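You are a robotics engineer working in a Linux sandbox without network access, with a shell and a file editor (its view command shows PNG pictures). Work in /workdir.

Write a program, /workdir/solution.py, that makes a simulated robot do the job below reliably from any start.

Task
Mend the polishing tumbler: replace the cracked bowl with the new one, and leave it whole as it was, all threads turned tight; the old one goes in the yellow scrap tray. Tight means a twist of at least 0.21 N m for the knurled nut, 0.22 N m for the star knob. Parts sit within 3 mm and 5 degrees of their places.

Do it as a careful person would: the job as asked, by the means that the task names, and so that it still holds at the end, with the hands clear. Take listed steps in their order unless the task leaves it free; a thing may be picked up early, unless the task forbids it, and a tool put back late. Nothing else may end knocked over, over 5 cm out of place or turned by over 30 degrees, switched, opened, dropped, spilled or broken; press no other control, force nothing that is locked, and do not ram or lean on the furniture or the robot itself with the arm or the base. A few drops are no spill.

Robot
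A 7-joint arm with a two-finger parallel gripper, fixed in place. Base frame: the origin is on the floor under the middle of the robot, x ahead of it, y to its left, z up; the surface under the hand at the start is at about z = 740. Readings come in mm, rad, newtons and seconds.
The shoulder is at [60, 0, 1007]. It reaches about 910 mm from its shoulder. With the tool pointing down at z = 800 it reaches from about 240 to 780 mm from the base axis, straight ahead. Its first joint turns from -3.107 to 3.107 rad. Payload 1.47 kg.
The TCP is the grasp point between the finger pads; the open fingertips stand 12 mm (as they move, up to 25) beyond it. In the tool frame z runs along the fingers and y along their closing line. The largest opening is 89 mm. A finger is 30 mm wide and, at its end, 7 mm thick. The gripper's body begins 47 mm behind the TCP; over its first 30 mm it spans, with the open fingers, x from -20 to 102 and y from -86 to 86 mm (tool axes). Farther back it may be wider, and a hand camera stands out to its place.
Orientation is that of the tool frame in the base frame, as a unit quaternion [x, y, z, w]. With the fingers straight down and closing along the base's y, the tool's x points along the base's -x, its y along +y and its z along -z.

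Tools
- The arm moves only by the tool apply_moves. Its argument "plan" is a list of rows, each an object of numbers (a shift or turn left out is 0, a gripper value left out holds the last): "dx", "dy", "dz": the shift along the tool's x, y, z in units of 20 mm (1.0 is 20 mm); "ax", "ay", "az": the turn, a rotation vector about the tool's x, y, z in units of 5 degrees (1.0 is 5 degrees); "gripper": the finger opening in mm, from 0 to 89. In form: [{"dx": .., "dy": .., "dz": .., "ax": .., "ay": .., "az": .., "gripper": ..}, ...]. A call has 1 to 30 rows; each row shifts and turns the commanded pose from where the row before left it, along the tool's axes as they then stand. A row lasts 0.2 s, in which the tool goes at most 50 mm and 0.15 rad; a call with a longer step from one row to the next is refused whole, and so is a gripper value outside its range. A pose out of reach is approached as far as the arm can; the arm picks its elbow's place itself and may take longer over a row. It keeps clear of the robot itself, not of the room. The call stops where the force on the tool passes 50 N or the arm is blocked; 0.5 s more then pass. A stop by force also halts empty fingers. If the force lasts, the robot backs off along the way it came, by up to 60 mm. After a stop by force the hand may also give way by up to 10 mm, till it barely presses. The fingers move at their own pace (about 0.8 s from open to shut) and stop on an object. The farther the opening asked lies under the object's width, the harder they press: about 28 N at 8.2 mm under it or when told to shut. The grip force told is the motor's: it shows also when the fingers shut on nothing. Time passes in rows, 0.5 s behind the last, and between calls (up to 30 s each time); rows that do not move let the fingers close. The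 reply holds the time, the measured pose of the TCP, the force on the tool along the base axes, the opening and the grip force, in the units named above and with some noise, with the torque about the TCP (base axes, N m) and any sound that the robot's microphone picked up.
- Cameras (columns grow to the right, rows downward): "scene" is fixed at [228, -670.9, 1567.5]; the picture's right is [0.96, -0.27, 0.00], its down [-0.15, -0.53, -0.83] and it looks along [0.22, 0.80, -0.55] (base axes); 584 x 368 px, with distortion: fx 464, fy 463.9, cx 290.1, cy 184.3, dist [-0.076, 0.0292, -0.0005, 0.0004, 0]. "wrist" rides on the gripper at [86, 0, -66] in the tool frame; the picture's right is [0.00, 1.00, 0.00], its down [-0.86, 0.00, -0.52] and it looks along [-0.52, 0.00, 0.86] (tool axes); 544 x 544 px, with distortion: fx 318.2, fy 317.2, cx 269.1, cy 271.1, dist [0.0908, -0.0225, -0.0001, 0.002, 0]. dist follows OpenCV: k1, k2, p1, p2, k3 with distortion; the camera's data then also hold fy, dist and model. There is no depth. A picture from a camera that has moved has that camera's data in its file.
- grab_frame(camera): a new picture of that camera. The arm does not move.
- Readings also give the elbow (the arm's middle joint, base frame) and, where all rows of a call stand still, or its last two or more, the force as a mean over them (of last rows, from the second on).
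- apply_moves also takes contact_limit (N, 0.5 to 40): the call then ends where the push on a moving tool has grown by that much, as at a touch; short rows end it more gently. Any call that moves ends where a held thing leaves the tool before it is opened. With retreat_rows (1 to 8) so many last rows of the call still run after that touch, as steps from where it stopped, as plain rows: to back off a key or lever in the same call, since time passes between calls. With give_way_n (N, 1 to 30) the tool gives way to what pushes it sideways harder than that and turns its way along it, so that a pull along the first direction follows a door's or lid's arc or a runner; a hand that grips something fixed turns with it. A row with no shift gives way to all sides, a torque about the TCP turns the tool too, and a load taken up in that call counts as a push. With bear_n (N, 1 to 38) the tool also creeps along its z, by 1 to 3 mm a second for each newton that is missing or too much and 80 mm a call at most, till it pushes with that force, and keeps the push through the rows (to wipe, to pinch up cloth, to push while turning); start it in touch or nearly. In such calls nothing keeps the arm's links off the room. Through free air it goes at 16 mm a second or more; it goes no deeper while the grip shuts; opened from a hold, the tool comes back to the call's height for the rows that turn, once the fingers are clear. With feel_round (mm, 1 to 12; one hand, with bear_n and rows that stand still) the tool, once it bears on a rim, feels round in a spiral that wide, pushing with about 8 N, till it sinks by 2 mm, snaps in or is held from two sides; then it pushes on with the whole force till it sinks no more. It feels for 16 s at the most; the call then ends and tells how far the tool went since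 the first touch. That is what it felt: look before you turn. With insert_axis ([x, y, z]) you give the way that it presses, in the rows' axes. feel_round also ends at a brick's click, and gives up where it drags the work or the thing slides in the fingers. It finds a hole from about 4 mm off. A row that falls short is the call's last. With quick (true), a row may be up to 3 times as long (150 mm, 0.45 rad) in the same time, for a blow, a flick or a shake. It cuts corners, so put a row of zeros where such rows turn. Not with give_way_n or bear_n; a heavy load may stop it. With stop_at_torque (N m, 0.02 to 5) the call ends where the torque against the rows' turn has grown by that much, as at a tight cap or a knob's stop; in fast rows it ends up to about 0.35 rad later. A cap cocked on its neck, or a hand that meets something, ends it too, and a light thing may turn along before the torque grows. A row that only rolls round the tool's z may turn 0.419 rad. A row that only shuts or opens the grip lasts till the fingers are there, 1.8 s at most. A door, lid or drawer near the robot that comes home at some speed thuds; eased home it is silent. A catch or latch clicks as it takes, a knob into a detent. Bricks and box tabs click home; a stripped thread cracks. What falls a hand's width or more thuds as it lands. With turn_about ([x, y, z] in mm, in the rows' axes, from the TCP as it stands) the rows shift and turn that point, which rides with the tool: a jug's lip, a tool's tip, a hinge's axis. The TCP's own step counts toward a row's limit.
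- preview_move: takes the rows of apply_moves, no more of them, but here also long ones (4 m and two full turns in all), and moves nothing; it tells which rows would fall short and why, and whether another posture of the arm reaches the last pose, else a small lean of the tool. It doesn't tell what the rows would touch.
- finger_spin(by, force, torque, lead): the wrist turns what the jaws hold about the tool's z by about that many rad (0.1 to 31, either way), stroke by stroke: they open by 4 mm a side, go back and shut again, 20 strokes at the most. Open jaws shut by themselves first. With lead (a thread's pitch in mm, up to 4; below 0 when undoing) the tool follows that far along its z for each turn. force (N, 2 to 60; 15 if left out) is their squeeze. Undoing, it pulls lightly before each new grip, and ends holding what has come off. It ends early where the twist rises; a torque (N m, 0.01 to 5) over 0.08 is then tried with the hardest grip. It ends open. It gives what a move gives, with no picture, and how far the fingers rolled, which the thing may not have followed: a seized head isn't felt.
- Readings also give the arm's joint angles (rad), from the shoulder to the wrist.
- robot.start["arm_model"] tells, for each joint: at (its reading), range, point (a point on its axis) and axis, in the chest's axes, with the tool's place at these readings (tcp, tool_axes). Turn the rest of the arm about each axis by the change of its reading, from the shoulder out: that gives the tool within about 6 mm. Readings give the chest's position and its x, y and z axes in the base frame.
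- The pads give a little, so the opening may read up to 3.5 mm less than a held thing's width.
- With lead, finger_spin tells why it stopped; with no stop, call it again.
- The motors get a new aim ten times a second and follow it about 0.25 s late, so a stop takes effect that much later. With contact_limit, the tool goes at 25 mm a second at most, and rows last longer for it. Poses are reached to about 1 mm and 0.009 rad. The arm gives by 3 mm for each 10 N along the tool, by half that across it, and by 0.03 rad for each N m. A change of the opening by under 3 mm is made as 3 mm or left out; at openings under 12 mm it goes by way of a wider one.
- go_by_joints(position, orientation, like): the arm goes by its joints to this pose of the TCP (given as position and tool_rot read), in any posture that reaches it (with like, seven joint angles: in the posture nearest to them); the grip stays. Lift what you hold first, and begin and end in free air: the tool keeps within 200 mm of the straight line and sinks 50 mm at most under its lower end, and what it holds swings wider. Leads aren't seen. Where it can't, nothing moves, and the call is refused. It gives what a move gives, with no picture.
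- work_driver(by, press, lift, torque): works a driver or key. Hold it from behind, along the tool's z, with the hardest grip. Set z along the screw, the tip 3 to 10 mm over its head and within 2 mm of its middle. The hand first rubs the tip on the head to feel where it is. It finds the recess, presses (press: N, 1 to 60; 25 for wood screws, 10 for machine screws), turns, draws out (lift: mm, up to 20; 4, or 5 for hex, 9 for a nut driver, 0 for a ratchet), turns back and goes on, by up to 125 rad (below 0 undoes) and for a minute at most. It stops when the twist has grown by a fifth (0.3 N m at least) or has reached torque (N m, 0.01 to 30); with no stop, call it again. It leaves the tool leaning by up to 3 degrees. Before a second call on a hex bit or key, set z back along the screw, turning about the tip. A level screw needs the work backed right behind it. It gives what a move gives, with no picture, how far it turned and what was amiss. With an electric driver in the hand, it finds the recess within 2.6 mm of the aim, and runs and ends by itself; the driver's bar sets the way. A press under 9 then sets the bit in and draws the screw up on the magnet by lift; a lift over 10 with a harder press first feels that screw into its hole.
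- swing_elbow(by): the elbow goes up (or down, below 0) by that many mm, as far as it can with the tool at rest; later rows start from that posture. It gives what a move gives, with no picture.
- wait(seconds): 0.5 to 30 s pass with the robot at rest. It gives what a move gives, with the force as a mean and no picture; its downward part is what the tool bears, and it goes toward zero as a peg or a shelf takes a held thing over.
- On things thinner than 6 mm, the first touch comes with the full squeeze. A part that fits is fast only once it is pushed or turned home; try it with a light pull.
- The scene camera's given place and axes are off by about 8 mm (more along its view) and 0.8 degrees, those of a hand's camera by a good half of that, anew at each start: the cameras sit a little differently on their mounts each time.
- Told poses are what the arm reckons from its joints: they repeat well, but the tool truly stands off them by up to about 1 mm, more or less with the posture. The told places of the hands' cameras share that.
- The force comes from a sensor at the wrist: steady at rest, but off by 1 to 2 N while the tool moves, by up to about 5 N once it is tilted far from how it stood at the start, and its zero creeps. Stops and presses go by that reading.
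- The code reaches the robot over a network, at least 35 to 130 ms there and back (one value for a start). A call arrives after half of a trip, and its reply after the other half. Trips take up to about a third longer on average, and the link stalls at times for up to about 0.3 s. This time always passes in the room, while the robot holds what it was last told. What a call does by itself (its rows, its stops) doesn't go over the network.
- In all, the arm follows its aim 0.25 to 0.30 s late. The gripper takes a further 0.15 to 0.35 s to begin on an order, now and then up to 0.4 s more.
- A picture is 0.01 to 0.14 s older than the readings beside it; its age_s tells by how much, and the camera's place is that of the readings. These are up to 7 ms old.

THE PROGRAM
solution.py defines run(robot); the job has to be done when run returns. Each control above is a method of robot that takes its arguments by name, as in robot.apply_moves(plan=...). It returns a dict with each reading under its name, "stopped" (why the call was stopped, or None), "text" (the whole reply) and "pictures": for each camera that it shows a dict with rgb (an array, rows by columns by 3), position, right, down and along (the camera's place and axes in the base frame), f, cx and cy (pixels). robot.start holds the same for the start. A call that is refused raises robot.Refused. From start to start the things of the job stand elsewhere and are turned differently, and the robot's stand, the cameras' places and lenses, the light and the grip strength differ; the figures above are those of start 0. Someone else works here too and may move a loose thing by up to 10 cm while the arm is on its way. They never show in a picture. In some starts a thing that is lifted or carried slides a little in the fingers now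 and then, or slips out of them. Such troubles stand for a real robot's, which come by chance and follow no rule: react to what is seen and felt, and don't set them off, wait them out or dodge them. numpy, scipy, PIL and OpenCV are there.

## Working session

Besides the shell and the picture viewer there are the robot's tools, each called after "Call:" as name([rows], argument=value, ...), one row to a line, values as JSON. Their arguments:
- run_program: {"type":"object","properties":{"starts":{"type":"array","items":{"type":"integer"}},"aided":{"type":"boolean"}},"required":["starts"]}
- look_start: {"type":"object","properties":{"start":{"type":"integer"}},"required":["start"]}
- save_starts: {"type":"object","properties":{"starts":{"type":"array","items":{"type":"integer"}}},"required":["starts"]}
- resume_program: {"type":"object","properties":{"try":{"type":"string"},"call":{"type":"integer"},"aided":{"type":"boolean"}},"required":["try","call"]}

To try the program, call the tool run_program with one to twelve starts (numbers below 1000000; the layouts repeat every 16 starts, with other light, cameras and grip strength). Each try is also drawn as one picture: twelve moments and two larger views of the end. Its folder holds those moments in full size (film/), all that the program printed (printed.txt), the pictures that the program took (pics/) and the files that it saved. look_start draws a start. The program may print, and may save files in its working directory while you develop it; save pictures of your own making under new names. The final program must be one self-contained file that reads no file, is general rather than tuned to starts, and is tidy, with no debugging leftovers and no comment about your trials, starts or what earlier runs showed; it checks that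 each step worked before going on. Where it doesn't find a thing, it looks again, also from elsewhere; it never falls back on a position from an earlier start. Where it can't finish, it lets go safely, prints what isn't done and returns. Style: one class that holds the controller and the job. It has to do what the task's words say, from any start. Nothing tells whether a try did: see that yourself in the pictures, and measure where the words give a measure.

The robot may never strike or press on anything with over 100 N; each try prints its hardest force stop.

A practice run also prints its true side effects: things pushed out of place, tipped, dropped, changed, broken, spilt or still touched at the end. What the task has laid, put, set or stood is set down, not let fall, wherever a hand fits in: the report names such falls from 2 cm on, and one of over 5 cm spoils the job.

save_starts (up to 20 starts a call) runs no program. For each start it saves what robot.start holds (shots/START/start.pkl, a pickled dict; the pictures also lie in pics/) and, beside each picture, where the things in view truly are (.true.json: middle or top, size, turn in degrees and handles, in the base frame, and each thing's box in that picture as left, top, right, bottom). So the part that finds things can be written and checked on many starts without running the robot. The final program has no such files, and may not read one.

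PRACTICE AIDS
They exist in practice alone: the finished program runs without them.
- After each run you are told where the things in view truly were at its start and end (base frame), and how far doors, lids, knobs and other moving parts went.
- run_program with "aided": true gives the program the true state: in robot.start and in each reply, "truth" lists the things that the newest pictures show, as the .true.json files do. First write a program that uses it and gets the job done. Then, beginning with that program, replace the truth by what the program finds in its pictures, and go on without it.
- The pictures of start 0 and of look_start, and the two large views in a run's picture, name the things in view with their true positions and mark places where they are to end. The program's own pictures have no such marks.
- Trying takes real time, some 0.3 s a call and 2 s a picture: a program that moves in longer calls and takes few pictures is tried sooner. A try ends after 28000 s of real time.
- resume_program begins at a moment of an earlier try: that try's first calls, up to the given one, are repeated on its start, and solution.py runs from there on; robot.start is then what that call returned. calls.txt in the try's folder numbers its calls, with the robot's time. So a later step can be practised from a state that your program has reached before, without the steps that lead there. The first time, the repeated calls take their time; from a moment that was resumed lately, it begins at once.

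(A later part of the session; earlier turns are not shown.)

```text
truly, at the start (base frame, mm): tumbler base middle [486.0, 372.0, 843.0], turned -89.0 degrees; new bowl middle [444.0, 569.0, 775.0], turned -90.0 degrees; tumbler lid middle [486.0, 372.0, 907.0], turned -89.0 degrees; red fibre washer middle [486.0, 372.0, 928.0], turned -89.0 degrees; star knob middle [486.0, 372.0, 941.0], turned -89.0 degrees; cracked bowl middle [486.0, 372.0, 860.0], turned -89.0 degrees; yellow scrap tray top [535.0, 166.0, 744.0], turned 92.0 degrees; ribbed washer rest middle [338.0, 160.0, 746.0], turned -90.0 degrees; yellow scrap tray middle [535.0, 166.0, 752.0], turned -88.0 degrees
truly, at the end (base frame, mm): tumbler base middle [486.0, 372.0, 843.0], turned -89.0 degrees; new bowl middle [444.0, 569.0, 775.0], turned -90.0 degrees; tumbler lid middle [486.0, 372.0, 907.0], turned -89.0 degrees; red fibre washer middle [486.0, 372.0, 928.0], turned -89.0 degrees; star knob middle [486.0, 372.0, 941.0], turned -89.0 degrees; cracked bowl middle [486.0, 372.0, 860.0], turned -89.0 degrees; yellow scrap tray middle [535.0, 166.0, 752.0], turned -88.0 degrees; tumbler leaflet middle [784.0, 438.0, 873.0], turned -85.0 degrees; ribbed washer rest middle [338.0, 160.0, 746.0], turned -90.0 degrees
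0.7] [0. 0. 0.] F [-0.4, -0.4, -0.1] T [0.07, -0.05, 0.01] g 20.0 0.0 j7 1.501 
x 40.4 [488.4, 370.8, 985.1] err [-0.2 -0.4  0.1] [ 0.1 -0.  -0. ] F [-0.5, -0.2, 0.1] T [0.02, -0.07, 0.0] g 20.0 0.0 j7 1.501 
x 41.2 [488.3, 370.7, 984.6] err [-0.5 -0.8 -0.3] [0. 0. 0.] F [-0.4, -0.3, 0.3] T [0.05, -0.06, 0.0] g 20.0 0.0 j7 1.501 
x 42.0 [489.5, 371.4, 984.6] err [ 0.5 -0.5 -0.6] [0. 0. 0.] F [-0.5, -0.2, 0.0] T [0.05, -0.06, 0.01] g 20.0 0.1 j7 1.499 
x 43.0 [488.2, 371.8, 985.5] err [-0.2  0.   0. ] [ 0.1 -0.  -0. ] F [0.0, -0.5, -0.5] T [0.08, 0.01, -0.01] g 20.0 0.0 j7 1.503 
x 43.8 [488.8, 370.8, 984.9] err [ 0.1 -0.6 -0.2] [0. 0. 0.] F [0.1, 0.0, -0.2] T [-0.01, 0.02, 0.0] g 20.0 0.1 j7 1.499 
SETTLE [-0.2 -0.4  0.1] [-0.3 -0.5 -0.4] [ 0.9  0.2 -0.4] [-0.4  0.6  0.5] [ 0.2 -0.4 -0.1]
pre 44.6 [489.6, 371.3, 993.2] err [-0.2 -0.7  0.2] [0. 0. 0.] F [-0.3, 0.2, -0.1] T [-0.02, -0.05, -0.01] g 20.0 0.1 j7 1.501 
x 45.4 [489.9, 371.7, 985.2] err [ 0.1 -0.3  0.2] [ 0.1 -0.  -0. ] F [-0.2, 0.0, 0.3] T [0.0, -0.02, 0.0] g 20.0 0.1 j7 1.499 
x 46.2 [489.8, 371.7, 985.0] err [ 0.  -0.5  0.1] [0. 0. 0.] F [-0.3, -0.2, 0.3] T [0.04, -0.03, 0.0] g 20.0 0.0 j7 1.499 
x 47.0 [489.8, 371.7, 985.0] err [ 0.  -0.7  0.1] [0. 0. 0.] F [-0.3, -0.3, 0.1] T [0.04, -0.03, 0.0] g 20.0 0.0 j7 1.499 
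x 47.9 [489.8, 371.7, 985.0] err [ 0.  -0.9  0.1] [0. 0. 0.] F [-0.5, -0.3, -0.1] T [0.06, -0.06, 0.01] g 20.0 0.1 j7 1.499 
x 48.7 [489.8, 371.7, 985.0] err [ 0.  -1.1  0.1] [0. 0. 0.] F [-0.1, -0.2, 0.0] T [0.03, 0.0, 0.01] g 20.0 0.1 j7 1.499 
SETTLE [ 0.1 -0.3  0.2] [-0.  -0.3  0. ] [-0.  -0.3  0. ] [-0.  -0.3  0. ] [-0.  -0.3  0. ]
pre 49.5 [488.6, 370.7, 992.8] err [-0.6 -0.6 -0.2] [0. 0. 0.] F [-0.3, -0.2, -0.1] T [0.03, -0.03, 0.0] g 20.0 0.0 j7 1.501 
x 50.3 [489.1, 371.2, 984.6] err [-0.1 -0.1 -0.4] [ 0.1 -0.  -0. ] F [-0.3, -0.1, 0.0] T [0.01, -0.02, 0.01] g 20.0 0.1 j7 1.501 
x 51.1 [489.0, 371.0, 984.4] err [-0.2 -0.4 -0.9] [0. 0. 0.] F [-0.4, -0.2, -0.2] T [0.02, -0.05, 0.01] g 20.0 0.0 j7 1.501 
x 51.9 [489.0, 370.9, 985.8] err [-0.3 -0.8  0.1] [ 0.1 -0.  -0. ] F [-0.4, 0.1, -0.1] T [-0.01, -0.05, 0.02] g 20.0 0.1 j7 1.501 
x 52.7 [489.9, 371.7, 984.7] err [ 0.5 -0.3 -0.4] [0. 0. 0.] F [-0.3, -0.2, -0.1] T [0.03, -0.03, 0.01] g 20.0 0.1 j7 1.499 
x 53.6 [488.5, 371.9, 985.0] err [-0.4  0.2 -0.4] [ 0.1 -0.  -0. ] F [-0.3, 0.1, -0.1] T [-0.03, -0.04, 0.02] g 20.0 0.2 j7 1.503 
SETTLE [-0.1 -0.1 -0.4] [-0.2 -0.3 -0.6] [-0.2 -0.4  0.8] [ 0.7  0.4 -0.3] [-0.7  0.6  0. ]

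start 7: the program ran to its end; ended at 55 s after 59 calls; force stops 0; side effects: none; picture: runs/011_start7/film.png
truly, at the start (base frame, mm): tumbler base middle [419.0, 422.0, 843.0], turned -113.0 degrees; new bowl middle [371.0, 622.0, 775.0], turned -81.0 degrees; tumbler lid middle [419.0, 422.0, 907.0], turned -113.0 degrees; red fibre washer middle [419.0, 422.0, 928.0], turned -113.0 degrees; star knob middle [419.0, 422.0, 941.0], turned -113.0 degrees; cracked bowl middle [419.0, 422.0, 860.0], turned -113.0 degrees; yellow scrap tray top [498.0, 195.0, 744.0], turned 90.0 degrees; ribbed washer rest middle [338.0, 210.0, 746.0], turned -90.0 degrees; yellow scrap tray middle [498.0, 195.0, 752.0], turned -90.0 degrees
truly, at the end (base frame, mm): tumbler base middle [419.0, 422.0, 843.0], turned -113.0 degrees; new bowl middle [371.0, 622.0, 775.0], turned -81.0 degrees; tumbler lid middle [419.0, 422.0, 907.0], turned -113.0 degrees; red fibre washer middle [419.0, 422.0, 928.0], turned -113.0 degrees; star knob middle [419.0, 422.0, 941.0], turned -113.0 degrees; cracked bowl middle [419.0, 422.0, 860.0], turned -113.0 degrees; yellow scrap tray top [498.0, 195.0, 744.0], turned 90.0 degrees; ribbed washer rest middle [338.0, 210.0, 746.0], turned -90.0 degrees; yellow scrap tray middle [498.0, 195.0, 752.0], turned -90.0 degrees; tumbler leaflet middle [766.0, 392.0, 873.0], turned -79.0 degrees
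0.  -0. ] F [0.2, -0.2, 0.1] T [0.03, 0.03, -0.01] g 19.7 0.1 j7 1.581 
x 41.3 [416.7, 421.6, 985.0] err [-0.3  0.   0. ] [ 0.1 -0.  -0. ] F [0.1, 0.1, 0.2] T [-0.02, 0.01, 0.0] g 19.7 0.1 j7 1.581 
x 42.1 [416.6, 421.5, 985.3] err [-0.6 -0.   0.3] [ 0.1 -0.  -0. ] F [0.1, 0.2, 0.4] T [-0.03, 0.01, 0.0] g 19.7 0.1 j7 1.581 
x 42.9 [417.5, 420.8, 985.1] err [ 0.1 -0.8  0.3] [ 0.1 -0.  -0. ] F [-0.1, 0.1, 0.2] T [-0.02, -0.02, 0.0] g 19.7 0.1 j7 1.578 
x 43.8 [416.5, 421.5, 984.3] err [-0.5 -0.6 -0.4] [ 0.1 -0.  -0. ] F [0.0, -0.2, 0.3] T [0.03, 0.01, 0.01] g 19.7 0.0 j7 1.581 
x 44.6 [417.1, 422.3, 985.1] err [-0.3  0.2 -0.1] [ 0.1 -0.  -0. ] F [0.2, 0.0, 0.3] T [0.01, 0.02, 0.0] g 19.7 0.0 j7 1.581 
SETTLE [-0.3  0.   0. ] [-0.4 -0.1  0.3] [ 0.5 -0.8  0.1] [-0.5 -0.1 -0.7] [0.1 0.7 0.1]
pre 45.4 [417.7, 421.1, 992.9] err [-0.2 -0.6 -0.1] [ 0.1 -0.  -0. ] F [0.1, -0.1, 0.2] T [0.02, 0.01, 0.01] g 19.7 0.1 j7 1.578 
x 46.3 [418.1, 421.3, 984.8] err [ 0.2 -0.4 -0.2] [ 0.1 -0.  -0. ] F [0.5, 0.1, 0.2] T [-0.02, 0.08, 0.01] g 19.7 0.1 j7 1.578 
x 47.1 [418.0, 421.2, 985.2] err [ 0.3 -0.8  0.1] [ 0.1 -0.  -0. ] F [0.4, 0.0, 0.4] T [-0.01, 0.05, 0.01] g 19.7 0.1 j7 1.578 
x 47.9 [417.0, 422.0, 985.1] err [-0.6 -0.4  0.1] [ 0.1 -0.  -0. ] F [0.3, 0.0, 0.2] T [0.0, 0.05, 0.0] g 19.7 0.1 j7 1.581 
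x 48.8 [418.1, 421.4, 984.9] err [-0.1 -0.8 -0. ] [ 0.1 -0.  -0. ] F [0.2, -0.1, 0.4] T [0.0, 0.03, 0.0] g 19.7 0.1 j7 1.58 
x 49.6 [418.0, 421.5, 985.0] err [-0. -1.  0.] [ 0.1 -0.  -0. ] F [0.3, 0.1, 0.2] T [-0.02, 0.04, 0.0] g 19.7 0.1 j7 1.58 
SETTLE [ 0.2 -0.4 -0.2] [ 0.1 -0.5  0.2] [-0.9  0.3  0.1] [ 0.2 -0.3 -0.1] [ 0.1 -0.2  0. ]
pre 50.4 [416.9, 422.2, 992.8] err [ 0.3 -0.3 -0.2] [ 0.1 -0.  -0. ] F [-0.1, 0.1, 0.1] T [-0.01, -0.03, 0.0] g 19.7 0.0 j7 1.581 
x 51.3 [416.4, 422.0, 985.5] err [-0.2 -0.5  0.5] [ 0.1 -0.  -0. ] F [0.4, 0.0, 0.2] T [0.02, 0.04, 0.0] g 19.7 0.1 j7 1.581 
x 52.1 [416.5, 422.0, 985.2] err [-0.3 -0.9  0.6] [ 0.1 -0.  -0. ] F [0.2, -0.1, 0.1] T [0.02, 0.02, 0.0] g 19.7 0.0 j7 1.581 
x 52.9 [417.2, 422.5, 984.4] err [ 0.3 -0.8 -0.1] [ 0.1 -0.  -0. ] F [0.1, -0.1, 0.4] T [0.02, 0.0, 0.0] g 19.7 0.1 j7 1.581 
x 53.8 [416.5, 423.5, 985.6] err [0.  0.2 0.7] [ 0.1 -0.   0.1] F [0.3, -0.1, 0.2] T [0.02, 0.04, 0.0] g 19.7 0.0 j7 1.583 
x 54.6 [416.5, 421.9, 984.4] err [-0.  -0.7 -0.1] [ 0.1 -0.  -0. ] F [0.2, 0.0, 0.4] T [0.0, 0.04, 0.0] g 19.7 0.1 j7 1.581 
SETTLE [-0.2 -0.5  0.5] [-0.1 -0.5  0.2] [ 0.6 -0.  -0.6] [-0.1  1.   0.6] [-0.1 -0.6 -0.6]

start 8: the program ran to its end; ended at 52 s after 59 calls; force stops 0; side effects: none; picture: runs/011_start8/film.png
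truly, at the start (base frame, mm): tumbler base middle [422.0, 303.0, 843.0], turned -108.0 degrees; new bowl middle [510.0, 531.0, 775.0], turned -91.0 degrees; tumbler lid middle [422.0, 303.0, 907.0], turned -108.0 degrees; red fibre washer middle [422.0, 303.0, 928.0], turned -108.0 degrees; star knob middle [422.0, 303.0, 941.0], turned -108.0 degrees; cracked bowl middle [422.0, 303.0, 860.0], turned -108.0 degrees; yellow scrap tray top [548.0, 95.0, 744.0], turned 90.0 degrees; ribbed washer rest middle [388.0, 110.0, 746.0], turned -90.0 degrees; yellow scrap tray middle [548.0, 95.0, 752.0], turned -90.0 degrees
truly, at the end (base frame, mm): tumbler base middle [422.0, 303.0, 843.0], turned -108.0 degrees; new bowl middle [510.0, 531.0, 775.0], turned -91.0 degrees; tumbler lid middle [422.0, 303.0, 907.0], turned -108.0 degrees; red fibre washer middle [422.0, 303.0, 928.0], turned -108.0 degrees; star knob middle [422.0, 303.0, 941.0], turned -108.0 degrees; cracked bowl middle [422.0, 303.0, 860.0], turned -108.0 degrees; ribbed washer rest middle [388.0, 110.0, 746.0], turned -90.0 degrees; yellow scrap tray middle [548.0, 95.0, 752.0], turned -90.0 degrees; tumbler leaflet middle [822.0, 290.0, 873.0], turned -72.0 degrees
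.9] err [-0.9 -0.  -0.1] [ 0.1 -0.   0. ] F [0.0, 0.2, -0.1] T [-0.03, 0.0, 0.01] g 19.9 0.0 j7 1.569 
x 39.8 [421.9, 305.0, 985.0] err [-0.4 -0.1  0. ] [0.2 0.1 0. ] F [0.2, 0.0, 0.2] T [-0.01, 0.03, 0.01] g 19.9 0.1 j7 1.569 
x 40.6 [421.9, 305.0, 985.4] err [-0.6 -0.2  0.4] [0.2 0.1 0. ] F [0.1, 0.1, 0.2] T [-0.01, 0.02, 0.0] g 19.9 0.1 j7 1.569 
x 41.4 [422.3, 305.9, 984.3] err [-0.5  0.5 -0.4] [0.2 0.1 0. ] F [-0.1, 0.1, -0.1] T [-0.01, -0.02, 0.01] g 19.9 0.1 j7 1.569 
x 42.2 [422.7, 304.3, 985.8] err [-0.  -0.5  0.6] [0.2 0.1 0. ] F [-0.1, 0.1, 0.0] T [-0.02, 0.01, 0.0] g 19.9 0.0 j7 1.566 
x 43.0 [421.8, 305.1, 984.2] err [-0.6 -0.3 -0.5] [0.2 0.1 0. ] F [0.1, 0.0, 0.0] T [0.01, 0.01, 0.0] g 19.9 0.0 j7 1.569 
SETTLE [-0.4 -0.1  0. ] [-0.4 -0.1  0.4] [ 0.   0.8 -0.7] [ 0.4 -0.8  0.8] [-0.5 -0.  -0.8]
pre 43.8 [422.6, 302.4, 993.0] err [-0.6  0.1  0. ] [0.2 0.1 0. ] F [0.0, 0.1, 0.0] T [-0.02, 0.02, 0.0] g 19.9 0.1 j7 1.562 
x 44.5 [423.0, 302.4, 984.6] err [-0.2  0.1 -0.4] [0.2 0.1 0. ] F [0.2, -0.1, 0.0] T [0.03, 0.05, 0.01] g 19.9 0.0 j7 1.564 
x 45.3 [422.9, 302.3, 984.8] err [-0.5  0.  -0.5] [0.2 0.1 0. ] F [0.2, 0.0, 0.1] T [0.0, 0.04, 0.0] g 19.9 0.1 j7 1.564 
x 46.1 [423.6, 301.6, 985.1] err [-0.1 -0.7 -0.3] [0.2 0.1 0. ] F [0.1, 0.1, 0.1] T [-0.01, 0.02, 0.01] g 19.9 0.1 j7 1.56 
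x 46.9 [422.9, 302.4, 985.0] err [-0.5 -0.4 -0.3] [0.2 0.1 0. ] F [0.3, 0.1, 0.0] T [-0.02, 0.05, 0.01] g 19.9 0.0 j7 1.564 
x 47.7 [423.0, 302.3, 985.1] err [-0.7 -0.4 -0.2] [0.2 0.1 0. ] F [0.1, 0.2, 0.0] T [-0.03, 0.02, 0.01] g 19.9 0.1 j7 1.562 
SETTLE [-0.2  0.1 -0.4] [-0.3 -0.  -0.2] [ 0.4 -0.7  0.1] [-0.3  0.1  0. ] [-0.2 -0.   0.1]
pre 48.5 [422.0, 301.5, 993.0] err [-0.7 -0.3  0. ] [0.2 0.1 0. ] F [0.2, 0.1, 0.1] T [-0.02, 0.04, 0.0] g 19.9 0.1 j7 1.562 
x 49.2 [422.3, 301.7, 985.0] err [-0.4 -0.1  0. ] [0.2 0.1 0. ] F [0.1, 0.1, 0.5] T [-0.02, 0.03, 0.01] g 19.9 0.0 j7 1.562 
x 50.0 [422.3, 301.7, 985.0] err [-0.6 -0.2  0. ] [0.2 0.1 0. ] F [0.2, 0.1, 0.3] T [-0.02, 0.05, 0.01] g 19.9 0.2 j7 1.562 
x 50.8 [422.3, 301.7, 985.1] err [-0.9 -0.3  0.1] [0.2 0.1 0. ] F [0.2, 0.1, 0.2] T [-0.01, 0.05, 0.01] g 19.9 0.1 j7 1.562 
x 51.6 [422.3, 301.7, 985.0] err [-1.1 -0.3  0.1] [0.2 0.1 0. ] F [0.2, 0.0, 0.3] T [0.0, 0.04, 0.01] g 19.9 0.0 j7 1.562 
x 52.4 [423.1, 302.5, 984.9] err [-0.6  0.4 -0. ] [0.2 0.1 0. ] F [0.2, -0.1, 0.3] T [0.01, 0.04, 0.01] g 19.9 0.0 j7 1.562 
SETTLE [-0.4 -0.1  0. ] [-0.4 -0.1  0. ] [-0.4 -0.1  0.1] [-0.4 -0.1  0. ] [ 0.4  0.7 -0.1]

start 9: the program ran to its end; ended at 51 s after 59 calls; force stops 0; side effects: none; picture: runs/011_start9/film.png
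truly, at the start (base frame, mm): tumbler base middle [517.0, 417.0, 843.0], turned -108.0 degrees; new bowl middle [424.0, 630.0, 775.0], turned -121.0 degrees; tumbler lid middle [517.0, 417.0, 907.0], turned -108.0 degrees; red fibre washer middle [517.0, 417.0, 928.0], turned -108.0 degrees; star knob middle [517.0, 417.0, 941.0], turned -108.0 degrees; cracked bowl middle [517.0, 417.0, 860.0], turned -108.0 degrees; yellow scrap tray top [517.0, 202.0, 744.0], turned 90.0 degrees; yellow scrap tray middle [517.0, 202.0, 752.0], turned -90.0 degrees
truly, at the end (base frame, mm): tumbler base middle [517.0, 417.0, 843.0], turned -108.0 degrees; new bowl middle [424.0, 630.0, 775.0], turned -121.0 degrees; tumbler lid middle [517.0, 417.0, 907.0], turned -108.0 degrees; red fibre washer middle [517.0, 417.0, 928.0], turned -108.0 degrees; star knob middle [517.0, 417.0, 941.0], turned -108.0 degrees; cracked bowl middle [517.0, 417.0, 860.0], turned -108.0 degrees; yellow scrap tray top [517.0, 202.0, 744.0], turned 90.0 degrees; tumbler leaflet middle [783.0, 350.0, 873.0], turned -91.0 degrees; yellow scrap tray middle [517.0, 202.0, 752.0], turned -90.0 degrees; ribbed washer rest middle [338.0, 210.0, 746.0], turned -90.0 degrees
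[0.6 0.  0. ] [ 0.5  0.  -0.1]
pre 37.1 [514.4, 417.0, 993.0] err [-0.2 -0.1  0. ] [0. 0. 0.] F [-0.1, 0.2, -0.1] T [-0.03, -0.01, 0.0] g 19.6 0.0 j7 1.573 
x 37.9 [514.7, 417.0, 984.7] err [ 0.1 -0.1 -0.3] [0. 0. 0.] F [0.0, 0.3, 0.2] T [-0.05, -0.01, 0.0] g 19.6 0.0 j7 1.573 
x 38.7 [514.6, 416.9, 984.8] err [ 0.1 -0.3 -0.4] [0. 0. 0.] F [0.0, 0.4, 0.2] T [-0.06, -0.01, 0.0] g 19.6 0.0 j7 1.573 
x 39.5 [514.7, 416.9, 984.8] err [ 0.3 -0.4 -0.5] [0. 0. 0.] F [-0.1, 0.3, 0.1] T [-0.05, -0.02, 0.0] g 19.6 0.1 j7 1.573 
x 40.3 [514.0, 418.0, 984.8] err [-0.3  0.6 -0.7] [0. 0. 0.] F [-0.1, 0.1, 0.2] T [-0.02, -0.02, 0.0] g 19.6 0.1 j7 1.574 
x 41.1 [514.9, 416.8, 984.7] err [ 0.2  0.  -0.9] [0. 0. 0.] F [0.1, 0.1, 0.0] T [-0.02, 0.01, 0.01] g 19.6 0.2 j7 1.573 
SETTLE [ 0.1 -0.1 -0.3] [ 0.  -0.2 -0.2] [ 0.1 -0.2 -0.2] [-0.6  0.9 -0.2] [ 0.3 -0.3 -0.3]
pre 41.9 [521.0, 419.6, 993.1] err [0.5 0.3 0.1] [0. 0. 0.] F [0.1, 0.0, -0.1] T [0.0, 0.01, 0.0] g 19.6 0.0 j7 1.569 
x 42.7 [521.1, 419.7, 985.2] err [0.6 0.4 0.2] [0. 0. 0.] F [0.3, 0.2, 0.5] T [-0.01, 0.02, 0.0] g 19.6 0.0 j7 1.569 
x 43.5 [520.7, 419.2, 984.1] err [ 0.6  0.1 -0.8] [0. 0. 0.] F [-0.1, 0.0, 0.2] T [-0.01, -0.02, 0.0] g 19.6 0.0 j7 1.569 
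x 44.3 [520.7, 419.3, 985.0] err [ 0.7  0.1 -0.5] [0. 0. 0.] F [0.1, 0.2, 0.0] T [-0.03, 0.0, 0.0] g 19.6 0.0 j7 1.569 
x 45.1 [520.7, 419.3, 985.0] err [ 0.9  0.1 -0.5] [0. 0. 0.] F [0.0, 0.1, -0.1] T [-0.02, -0.01, 0.0] g 19.6 0.1 j7 1.569 
x 45.9 [519.2, 420.0, 985.2] err [-0.5  0.7 -0.3] [0. 0. 0.] F [0.2, 0.2, -0.2] T [-0.03, 0.02, 0.0] g 19.6 0.1 j7 1.571 
SETTLE [0.6 0.4 0.2] [ 0.2 -0.1 -0.9] [ 0.2 -0.   0. ] [ 0.2 -0.   0. ] [-1.3  0.7  0.2]
pre 46.7 [518.3, 416.6, 992.0] err [-0.2  0.7 -1. ] [0. 0. 0.] F [0.0, 0.1, -0.5] T [-0.01, -0.01, 0.0] g 19.6 0.0 j7 1.567 
x 47.5 [518.8, 416.6, 984.6] err [ 0.3  0.7 -0.4] [0. 0. 0.] F [0.2, 0.2, 0.5] T [-0.03, 0.03, 0.0] g 19.6 0.0 j7 1.567 
x 48.3 [519.1, 415.5, 984.9] err [ 0.7  0.  -0.4] [0. 0. 0.] F [-0.1, 0.3, 0.1] T [-0.05, -0.02, 0.0] g 19.6 0.1 j7 1.566 
x 49.0 [517.7, 416.2, 984.8] err [-0.3  0.4 -0.6] [0. 0. 0.] F [0.0, 0.2, 0.2] T [-0.02, 0.0, 0.0] g 19.6 0.0 j7 1.567 
x 49.8 [519.3, 415.7, 984.6] err [ 0.7  0.1 -0.9] [0. 0. 0.] F [0.0, 0.3, 0.2] T [-0.04, -0.01, 0.0] g 19.6 0.1 j7 1.566 
x 50.6 [517.8, 416.2, 986.0] err [-0.2  0.4  0.2] [0. 0. 0.] F [0.1, 0.1, -0.1] T [-0.01, 0.01, 0.0] g 19.6 0.1 j7 1.567 
SETTLE [ 0.3  0.7 -0.4] [ 0.6 -0.4 -0.1] [-0.8  0.3 -0.2] [ 0.8 -0.2 -0.4] [-0.7  0.3  1. ]

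start 10: the program ran to its end; ended at 54 s after 59 calls; force stops 0; side effects: none; picture: runs/011_start10/film.png
truly, at the start (base frame, mm): tumbler base middle [458.0, 453.0, 843.0], turned -88.0 degrees; new bowl middle [502.0, 686.0, 775.0], turned -76.0 degrees; tumbler lid middle [458.0, 453.0, 907.0], turned -88.0 degrees; red fibre washer middle [458.0, 453.0, 928.0], turned -88.0 degrees; star knob middle [458.0, 453.0, 941.0], turned -88.0 degrees; cracked bowl middle [458.0, 453.0, 860.0], turned -88.0 degrees; yellow scrap tray top [537.0, 254.0, 744.0], turned 93.0 degrees; ribbed washer rest middle [388.0, 260.0, 746.0], turned -90.0 degrees; yellow scrap tray middle [537.0, 254.0, 752.0], turned -87.0 degrees
truly, at the end (base frame, mm): tumbler base middle [458.0, 453.0, 843.0], turned -88.0 degrees; new bowl middle [502.0, 686.0, 775.0], turned -76.0 degrees; tumbler lid middle [458.0, 453.0, 907.0], turned -88.0 degrees; red fibre washer middle [458.0, 453.0, 928.0], turned -88.0 degrees; star knob middle [458.0, 453.0, 941.0], turned -88.0 degrees; cracked bowl middle [458.0, 453.0, 860.0], turned -88.0 degrees; ribbed washer rest middle [388.0, 260.0, 746.0], turned -90.0 degrees; yellow scrap tray middle [537.0, 254.0, 752.0], turned -87.0 degrees; tumbler leaflet middle [848.0, 448.0, 873.0], turned -86.0 degrees
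0.1]
pre 40.1 [461.7, 453.0, 992.2] err [ 0.3 -0.1 -0.8] [0. 0. 0.] F [-0.2, -0.1, -0.3] T [0.01, -0.03, 0.0] g 19.9 0.0 j7 1.461 
x 41.0 [462.1, 452.9, 984.7] err [ 0.7 -0.2 -0.3] [0. 0. 0.] F [0.1, -0.1, -0.2] T [0.01, 0.01, 0.0] g 19.9 0.1 j7 1.459 
x 41.9 [461.3, 453.7, 984.7] err [ 0.4  0.5 -0.5] [0. 0. 0.] F [-0.1, -0.1, -0.2] T [0.0, -0.01, 0.0] g 19.9 0.2 j7 1.461 
x 42.7 [462.1, 452.7, 986.1] err [ 1.1 -0.1  0.7] [0. 0. 0.] F [-0.2, -0.1, -0.2] T [0.02, -0.03, 0.0] g 19.9 0.0 j7 1.459 
x 43.5 [461.0, 452.6, 984.1] err [ 0.4 -0.5 -0.5] [0. 0. 0.] F [-0.2, -0.2, -0.1] T [0.02, -0.03, 0.0] g 19.9 0.1 j7 1.461 
x 44.3 [461.6, 453.1, 984.6] err [ 0.7 -0.3 -0.7] [0. 0. 0.] F [0.0, -0.3, -0.3] T [0.03, 0.0, 0.0] g 19.9 0.0 j7 1.461 
SETTLE [ 0.7 -0.2 -0.3] [-0.1  0.6 -0.3] [ 0.7 -0.4  1.1] [-0.4 -0.5 -0.9] [ 0.2  0.  -0.4]
pre 45.1 [462.0, 449.9, 992.8] err [ 0.  -0.1 -0.2] [0. 0. 0.] F [0.0, -0.1, -0.3] T [0.01, 0.0, 0.0] g 19.9 0.1 j7 1.459 
x 46.0 [462.0, 449.9, 984.9] err [ 0.  -0.1 -0.1] [0. 0. 0.] F [-0.1, -0.2, -0.2] T [0.03, -0.01, 0.0] g 19.9 0.1 j7 1.457 
x 46.8 [462.1, 449.7, 985.0] err [ 0.2 -0.3 -0.1] [0. 0. 0.] F [0.0, -0.1, -0.2] T [0.01, 0.0, 0.01] g 19.9 0.1 j7 1.457 
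x 47.6 [462.1, 449.8, 985.0] err [ 0.2 -0.4 -0.1] [0. 0. 0.] F [0.0, -0.2, -0.2] T [0.02, 0.01, 0.0] g 19.9 0.0 j7 1.457 
x 48.4 [462.2, 449.7, 985.0] err [ 0.4 -0.6 -0.1] [0. 0. 0.] F [-0.2, -0.2, -0.2] T [0.02, -0.03, 0.01] g 19.9 0.1 j7 1.457 
x 49.2 [462.1, 449.8, 985.0] err [ 0.5 -0.7 -0.1] [0. 0. 0.] F [-0.1, -0.1, -0.2] T [0.01, -0.01, 0.01] g 19.9 0.0 j7 1.457 
SETTLE [ 0.  -0.1 -0.1] [ 0.1 -0.3  0. ] [ 0.1 -0.2  0. ] [ 0.2 -0.3  0. ] [ 0.1 -0.2  0. ]
pre 50.0 [458.4, 453.6, 992.8] err [ 0.7  0.  -0.2] [0. 0. 0.] F [0.0, -0.1, -0.3] T [0.01, -0.01, 0.0] g 19.9 0.1 j7 1.468 
x 50.9 [458.5, 453.3, 985.1] err [ 0.8 -0.3  0.1] [0. 0. 0.] F [-0.2, -0.2, -0.2] T [0.02, -0.03, 0.01] g 19.9 0.1 j7 1.466 
x 51.7 [457.1, 453.7, 984.8] err [ 0.  -0.1 -0.1] [0. 0. 0.] F [-0.1, -0.1, -0.1] T [0.02, -0.01, 0.0] g 19.9 0.1 j7 1.47 
x 52.5 [458.0, 453.8, 984.8] err [ 0.5  0.1 -0.3] [0. 0. 0.] F [0.0, -0.3, -0.2] T [0.04, 0.0, 0.0] g 19.9 0.1 j7 1.468 
x 53.3 [458.1, 453.9, 984.7] err [ 0.9  0.4 -0.5] [0. 0. 0.] F [0.0, -0.3, -0.2] T [0.04, 0.0, 0.0] g 19.9 0.1 j7 1.468 
x 54.1 [457.2, 453.7, 984.6] err [ 0.3  0.4 -0.8] [0. 0. 0.] F [-0.1, -0.2, -0.2] T [0.03, -0.01, 0.0] g 19.9 0.0 j7 1.47 
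SETTLE [ 0.8 -0.3  0.1] [-0.6  0.1 -0.2] [ 0.3  0.2 -0.2] [ 0.4  0.3 -0.3] [-0.5  0.1 -0.4]

start 11: the program ran to its end; ended at 53 s after 59 calls; force stops 0; side effects: none; picture: runs/011_start11/film.png
truly, at the start (base frame, mm): tumbler base middle [361.0, 514.0, 843.0], turned -52.0 degrees; new bowl middle [481.0, 738.0, 775.0], turned -75.0 degrees; tumbler lid middle [361.0, 514.0, 907.0], turned -52.0 degrees; red fibre washer middle [361.0, 514.0, 928.0], turned -52.0 degrees; star knob middle [361.0, 514.0, 941.0], turned -52.0 degrees; cracked bowl middle [361.0, 514.0, 860.0], turned -52.0 degrees; yellow scrap tray top [498.0, 295.0, 744.0], turned 90.0 degrees
truly, at the end (base frame, mm): tumbler base middle [361.0, 514.0, 843.0], turned -52.0 degrees; new bowl middle [481.0, 738.0, 775.0], turned -75.0 degrees; tumbler lid middle [361.0, 514.0, 907.0], turned -52.0 degrees; red fibre washer middle [361.0, 514.0, 928.0], turned -52.0 degrees; star knob middle [361.0, 514.0, 941.0], turned -52.0 degrees; cracked bowl middle [361.0, 514.0, 860.0], turned -52.0 degrees; yellow scrap tray top [498.0, 295.0, 744.0], turned 90.0 degrees; ribbed washer rest middle [338.0, 310.0, 746.0], turned -90.0 degrees; yellow scrap tray middle [498.0, 295.0, 752.0], turned -90.0 degrees; tumbler leaflet middle [771.0, 589.0, 873.0], turned -76.0 degrees
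 -0.9]
pre 38.9 [361.7, 513.1, 992.7] err [-0.3  0.3 -0.3] [0. 0. 0.] F [-0.5, -0.3, 0.3] T [0.04, -0.07, 0.0] g 19.9 0.1 j7 1.569 
x 39.7 [362.3, 513.6, 985.3] err [0.3 0.8 0.3] [0. 0. 0.] F [-0.4, 0.0, 0.6] T [0.01, -0.06, 0.0] g 19.9 0.0 j7 1.569 
x 40.5 [361.6, 512.9, 985.2] err [-0.1  0.7  0.4] [ 0.1 -0.   0. ] F [-0.3, 0.1, 0.2] T [-0.01, -0.04, 0.0] g 19.9 0.0 j7 1.569 
x 41.4 [361.6, 512.9, 984.9] err [-0.4  0.8  0.2] [0. 0. 0.] F [-0.2, 0.0, 0.2] T [0.0, -0.03, 0.0] g 19.9 0.1 j7 1.569 
x 42.2 [362.6, 512.2, 985.1] err [0.4 0.2 0.4] [0. 0. 0.] F [-0.3, -0.2, 0.3] T [0.03, -0.04, 0.0] g 19.9 0.1 j7 1.567 
x 43.1 [361.5, 512.8, 985.1] err [-0.3  0.4  0.4] [0. 0. 0.] F [-0.3, -0.2, 0.2] T [0.03, -0.05, -0.01] g 19.9 0.1 j7 1.569 
SETTLE [0.3 0.8 0.3] [-0.4  0.1  0.2] [-0.4  0.1 -0.1] [ 0.6 -0.6  0.1] [-0.5  0.   0.1]
pre 43.9 [362.4, 514.5, 992.6] err [ 0.3  0.3 -0.4] [0. 0. 0.] F [-0.1, -0.2, 0.1] T [0.04, -0.02, -0.01] g 19.9 0.0 j7 1.569 
x 44.7 [362.5, 514.4, 984.6] err [ 0.4  0.2 -0.4] [0. 0. 0.] F [0.2, 0.1, 0.1] T [-0.01, 0.03, 0.0] g 19.9 0.1 j7 1.569 
x 45.6 [362.6, 514.5, 985.0] err [ 0.8  0.4 -0.3] [0. 0. 0.] F [0.2, -0.1, 0.2] T [0.01, 0.02, 0.0] g 19.9 0.0 j7 1.569 
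x 46.4 [361.2, 514.3, 985.2] err [-0.2  0.4 -0.1] [ 0.1 -0.   0.1] F [0.1, 0.3, 0.3] T [-0.04, 0.01, 0.0] g 19.9 0.1 j7 1.573 
x 47.2 [362.7, 514.4, 984.8] err [ 0.7  0.6 -0.3] [0. 0. 0.] F [0.0, 0.0, 0.5] T [0.01, -0.01, 0.0] g 19.9 0.1 j7 1.569 
x 48.1 [362.6, 514.4, 985.1] err [ 1.1  0.7 -0.2] [0. 0. 0.] F [0.1, 0.2, 0.3] T [-0.03, 0.01, 0.0] g 19.9 0.0 j7 1.569 
SETTLE [ 0.4  0.2 -0.4] [0.5 0.3 0. ] [-0.9  0.1  0.2] [ 0.6  0.2 -0.2] [0.5 0.2 0.1]
pre 48.9 [359.0, 519.8, 992.9] err [ 0.1  0.1 -0.1] [-0.   0.   0.1] F [-0.5, 0.4, 0.1] T [-0.07, -0.07, -0.01] g 19.9 0.1 j7 1.58 
x 49.8 [359.8, 520.5, 985.6] err [0.9 0.8 0.6] [0. 0. 0.] F [-0.2, 0.1, 0.2] T [-0.01, -0.03, 0.0] g 19.9 0.1 j7 1.58 
x 50.6 [359.0, 519.2, 984.2] err [ 0.8  0.1 -0.4] [0. 0. 0.] F [-0.3, 0.4, 0.4] T [-0.05, -0.05, 0.0] g 19.9 0.0 j7 1.58 
x 51.4 [358.1, 520.1, 985.7] err [-0.   0.6  0.6] [ 0.1 -0.   0.1] F [-0.4, 0.3, 0.6] T [-0.04, -0.06, -0.01] g 19.9 0.1 j7 1.581 
x 52.3 [359.8, 520.0, 984.4] err [ 1.1  0.8 -0.2] [0. 0. 0.] F [-0.6, 0.4, 0.0] T [-0.05, -0.09, 0.0] g 19.9 0.1 j7 1.58 
x 53.1 [358.2, 519.9, 985.5] err [0.2 0.9 0.4] [-0.   0.   0.1] F [-0.3, 0.0, 0.1] T [0.0, -0.05, -0.01] g 19.9 0.2 j7 1.581 
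SETTLE [0.9 0.8 0.6] [ 0.1 -0.5 -0.8] [-0.8  0.4  0.7] [ 0.9  0.3 -0.6] [-0.7  0.2  0.5]
```

```bash
cd /workdir; ls runs; grep -h SETTLE runs/01[1-4]*/printed.txt; grep -h -A1 go_by runs/0[12]*/printed.txt | cut -c1-40,150-260 | head -30;  grep -h 'stopped in' runs/01[1-9]*/printed.txt runs/02*/printed.txt| cut -c1-60
```

```text
002_start0
003_start0
004_start0
005_start0
006_start0
007_start0
008_start0
009_start0
010_start0
011_start0
011_start1
011_start10
011_start11
011_start2
011_start3
011_start4
011_start5
011_start6
011_start7
011_start8
011_start9
SETTLE [-0.   0.   0.2] [-0.1 -0.1  0.2] [-0.1 -0.1  0.1] [ 0.1 -0.2 -1. ] [-0.  -0.1  0. ]
SETTLE [-0.5 -0.5  0. ] [-0.3  0.2  0. ] [-0.3  0.1 -0.1] [ 0.7 -0.2  0.2] [-0.4  0.1  0. ]
SETTLE [-0.4 -0.1 -0.2] [-0.5 -0.2  0. ] [-0.5 -0.2  0. ] [ 1.1  0.4 -0.4] [-0.2 -0.1  0.2]
SETTLE [-0.4 -0.1 -0.1] [-0.4 -0.2 -0.2] [-0.4 -0.1 -0.2] [0.7 0.6 0.1] [-0.3 -0.3  0.4]
SETTLE [-0.5  0.5  0.6] [-0.4  0.   0.1] [ 0.6 -0.3  0. ] [-0.3  0.   0.4] [-0.4  0.1 -1. ]
SETTLE [-0.5  0.   0.5] [-0.4 -0.3  0.1] [ 0.1  0.3 -0.9] [0.3 0.4 0.5] [ 0.3  0.3 -0.5]
SETTLE [-0.2  0.3  0.5] [-0.3  0.2  0.1] [ 0.   0.3 -0.9] [-0.1  0.1  0.4] [-0.1  0.2  0.2]
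SETTLE [-0.4 -0.1  0.6] [-0.5  0.2 -1. ] [ 0.3 -0.4  0.4] [ 0.5  0.6 -0.2] [-0.4 -0.3  0.4]
SETTLE [ 0.5  0.3 -0.3] [ 0.5  0.  -0.2] [-0.7  0.   0. ] [-0.6  0.  -0.1] [ 0.7  0.1 -0.1]
SETTLE [ 0.7 -0.2 -0.3] [-0.1  0.6 -0.3] [ 0.7 -0.4  1.1] [-0.4 -0.5 -0.9] [ 0.2  0.  -0.4]
SETTLE [ 0.  -0.1 -0.1] [ 0.1 -0.3  0. ] [ 0.1 -0.2  0. ] [ 0.2 -0.3  0. ] [ 0.1 -0.2  0. ]
SETTLE [ 0.8 -0.3  0.1] [-0.6  0.1 -0.2] [ 0.3  0.2 -0.2] [ 0.4  0.3 -0.3] [-0.5  0.1 -0.4]
SETTLE [0.2 0.6 0.5] [ 0.3  0.5 -0.4] [0.3 0.4 0.1] [-0.4 -0.6  0.3] [ 0.3  0.6 -0.9]
SETTLE [0.3 0.8 0.3] [-0.4  0.1  0.2] [-0.4  0.1 -0.1] [ 0.6 -0.6  0.1] [-0.5  0.   0.1]
SETTLE [ 0.4  0.2 -0.4] [0.5 0.3 0. ] [-0.9  0.1  0.2] [ 0.6  0.2 -0.2] [0.5 0.2 0.1]
SETTLE [0.9 0.8 0.6] [ 0.1 -0.5 -0.8] [-0.8  0.4  0.7] [ 0.9  0.3 -0.6] [-0.7  0.2  0.5]
SETTLE [-0.3  0.3  0.6] [-0.3  0.  -0.6] [-0.2  0.  -0.5] [-0.3  0.1  0.8] [ 0.9  0.5 -0.2]
SETTLE [-0.7  0.1  0.1] [0.4 0.4 0.3] [0.  0.3 0.2] [ 0.   0.3 -0.4] [ 0.   0.3 -0.3]
SETTLE [-0.3  0.3  0.2] [-0.2  0.2  0.3] [-0.2  0.3  0.3] [ 0.  -0.6 -0.9] [-0.5  0.3  0.2]
SETTLE [-0.8  0.5 -0.1] [ 0.6 -0.3  0.2] [-0.2 -0.2 -0.1] [0.3 0.7 0.4] [-0.3 -0.6  0.2]
SETTLE [-0.1  0.2  0.1] [-0.1  0.   0. ] [-0.1  0.1  0. ] [-0.1  0.1  0. ] [-0.1  0.   0. ]
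SETTLE [-0.3 -0.   0.2] [-0.3 -0.2  0.2] [0.5 0.2 0. ] [0.5 0.2 0. ] [-0.3 -0.1 -0.7]
SETTLE [ 0.2 -0.1 -0.5] [ 0.2 -0.2 -0.1] [ 0.2 -0.2 -0.1] [ 0.2 -0.1 -0.1] [-0.4  0.9  1.1]
SETTLE [ 0.3 -0.5  0.3] [-0.4  0.3  0.1] [-0.3  0.2  0. ] [-0.3  0.2  0. ] [ 0.2 -0.8  0.1]
SETTLE [-0.1 -0.1  0.1] [-0.3 -0.1 -0.2] [-0.2 -0.1 -0.2] [-0.2 -0.1 -0.2] [-0.3 -0.1 -0.2]
SETTLE [-0.2  0.2 -0.6] [-0.3  0.1 -0.3] [-0.2  0.1 -0.3] [ 0.5 -0.7  0.6] [-0.2  0.1 -0.3]
SETTLE [-0.7 -0.3  0. ] [0.  0.4 0. ] [ 0.3  0.6 -0.1] [-0.3 -0.8 -0.1] [ 0.1  0.3 -0.2]
SETTLE [-0.3  0.3 -0.9] [-0.3  0.3 -0.4] [ 0.6 -0.6  0.6] [-0.2  0.4 -0.2] [-0.1  0.3 -0.2]
SETTLE [ 0.1 -0.6  0.3] [-0.3  0.4 -0.6] [-0.2  0.3 -0.4] [ 0.2 -0.7  0.8] [-0.4  0.4 -0.8]
SETTLE [-0.9  0.2  0.1] [ 0.5 -0.8 -0.4] [0.1 0.3 0.2] [0.1 0.3 0.3] [ 0.2  0.1 -0.5]
SETTLE [0.1 0.1 0.6] [-0.3 -0.2 -0.7] [-0.3 -0.2 -0.5] [ 0.1 -0.1  0.4] [-0.  -0.2  0.3]
SETTLE [-0.2 -0.3  0.6] [-0.2 -0.5  0.1] [-0.1 -0.5  0.1] [-0.4  0.8 -0.8] [ 0.2 -0.3  0.4]
SETTLE [ 0.1 -0.3 -0.1] [ 0.1 -0.5  0.1] [-0.6  0.3 -0.1] [ 0.3 -0.5  0. ] [-0.6  0.2  0.1]
SETTLE [-0.2 -0.4  0.1] [-0.3 -0.5 -0.4] [ 0.9  0.2 -0.4] [-0.4  0.6  0.5] [ 0.2 -0.4 -0.1]
SETTLE [ 0.1 -0.3  0.2] [-0.  -0.3  0. ] [-0.  -0.3  0. ] [-0.  -0.3  0. ] [-0.  -0.3  0. ]
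SETTLE [-0.1 -0.1 -0.4] [-0.2 -0.3 -0.6] [-0.2 -0.4  0.8] [ 0.7  0.4 -0.3] [-0.7  0.6  0. ]
SETTLE [-0.4 -0.  -0.3] [-0.4 -0.   0. ] [ 0.3 -0.6  0.3] [-0.5  0.1  0.1] [0.2 0.8 0.1]
SETTLE [-0.3  0.   0. ] [-0.4 -0.1  0.3] [ 0.5 -0.8  0.1] [-0.5 -0.1 -0.7] [0.1 0.7 0.1]
SETTLE [ 0.2 -0.4 -0.2] [ 0.1 -0.5  0.2] [-0.9  0.3  0.1] [ 0.2 -0.3 -0.1] [ 0.1 -0.2  0. ]
SETTLE [-0.2 -0.5  0.5] [-0.1 -0.5  0.2] [ 0.6 -0.  -0.6] [-0.1  1.   0.6] [-0.1 -0.6 -0.6]
SETTLE [-0.5 -0.1  0.1] [-0.5 -0.1  0.3] [-0.5 -0.1  0.2] [ 0.5 -0.8 -0.7] [0.1 0.7 0.3]
SETTLE [-0.4 -0.1  0. ] [-0.4 -0.1  0.4] [ 0.   0.8 -0.7] [ 0.4 -0.8  0.8] [-0.5 -0.  -0.8]
SETTLE [-0.2  0.1 -0.4] [-0.3 -0.  -0.2] [ 0.4 -0.7  0.1] [-0.3  0.1  0. ] [-0.2 -0.   0.1]
SETTLE [-0.4 -0.1  0. ] [-0.4 -0.1  0. ] [-0.4 -0.1  0.1] [-0.4 -0.1  0. ] [ 0.4  0.7 -0.1]
SETTLE [-0.2 -0.3  0.1] [ 0.7 -0.1  0.3] [-1.1  0.6 -0.2] [0.6 0.  0. ] [ 0.5  0.  -0.1]
SETTLE [ 0.1 -0.1 -0.3] [ 0.  -0.2 -0.2] [ 0.1 -0.2 -0.2] [-0.6  0.9 -0.2] [ 0.3 -0.3 -0.3]
SETTLE [0.6 0.4 0.2] [ 0.2 -0.1 -0.9] [ 0.2 -0.   0. ] [ 0.2 -0.   0. ] [-1.3  0.7  0.2]
SETTLE [ 0.3  0.7 -0.4] [ 0.6 -0.4 -0.1] [-0.8  0.3 -0.2] [ 0.8 -0.2 -0.4] [-0.7  0.3  1. ]
go_by_joints 5.0 [482.6, 153.6, 1229.7] j7 1.564 
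[0.41, 0.068, -0.066, 1.185, 0.005, 1.88
--
go_by_joints 4.7 [482.8, 153.8, 1230.2] 6 
[0.531, 0.072, -0.197, 1.182, 0.014, 1.8
--
go_by_joints 5.3 [482.7, 153.3, 1230.4]  1.559 
[0.576, 0.073, -0.246, 1.178, 0.016, 1.8
--
go_by_joints 4.1 [482.8, 153.2, 1230.4]  0.0 j7 1.566 
[0.358, 0.07, -0.012, 1.182, 0.005, 1.89
--
go_by_joints 4.6 [483.0, 153.3, 1230.3] 6 
[0.483, 0.075, -0.15, 1.173, 0.014, 1.89
--
go_by_joints 5.2 [482.9, 153.3, 1230.1] 
[0.436, 0.068, -0.099, 1.185, 0.012, 1.8
--
go_by_joints 3.2 [482.8, 154.3, 1230.3] j7 1.58 
[0.19, 0.07, 0.175, 1.183, -0.014, 1.887
--
go_by_joints 4.5 [483.3, 153.7, 1230.0] 0.1 j7 1.567 
[0.363, 0.07, -0.019, 1.183, 0.005, 1.88
--
go_by_joints 5.2 [483.2, 153.7, 1230.1] 1.56 
[0.524, 0.072, -0.188, 1.182, 0.012, 1.8
--
go_by_joints 5.3 [482.6, 153.9, 1229.8] .1 j7 1.566 
[0.398, 0.068, -0.054, 1.185, 0.003, 1.8
--
go 31.1 [509.0, 336.2, 976.4] err [ 0.   0.2 11.4] [-0.2  0.
go 34.5 [635.0, 313.1, 974.7] err [ 0.  -0.9  9.7] [-0.3  0.
go 32.6 [457.3, 454.3, 975.1] err [-0.7  1.3 10.1] [0.  0.1 
go 30.9 [361.3, 513.6, 975.9] err [ 0.3 -0.4 10.9] [-0.5  0.
go 31.7 [481.9, 486.2, 976.1] err [-0.1  0.2 11.1] [-0.1  0.
go 31.7 [366.9, 364.9, 976.2] err [-1.1 -0.1 11.2] [-0.3  0.
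go 30.9 [488.5, 317.0, 976.5] err [-0.5  0.  11.5] [-0.2  0.
go 32.9 [465.5, 519.6, 976.6] err [-1.5 -0.4 11.6] [-0.4  0.
go 31.9 [484.9, 372.8, 976.4] err [-1.1  0.8 11.4] [0.1 0.2 
go 32.8 [419.4, 422.7, 976.2] err [ 0.4  0.7 11.2] [ 0.   0.
go 31.8 [422.0, 303.6, 976.5] err [ 0.   0.6 11.5] [ 0.1 -0.
go 29.6 [516.2, 416.2, 975.7] err [-0.8 -0.8 10.7] [ 0.   0.grep: runs/02*/printed.txt: No such file or directory
```

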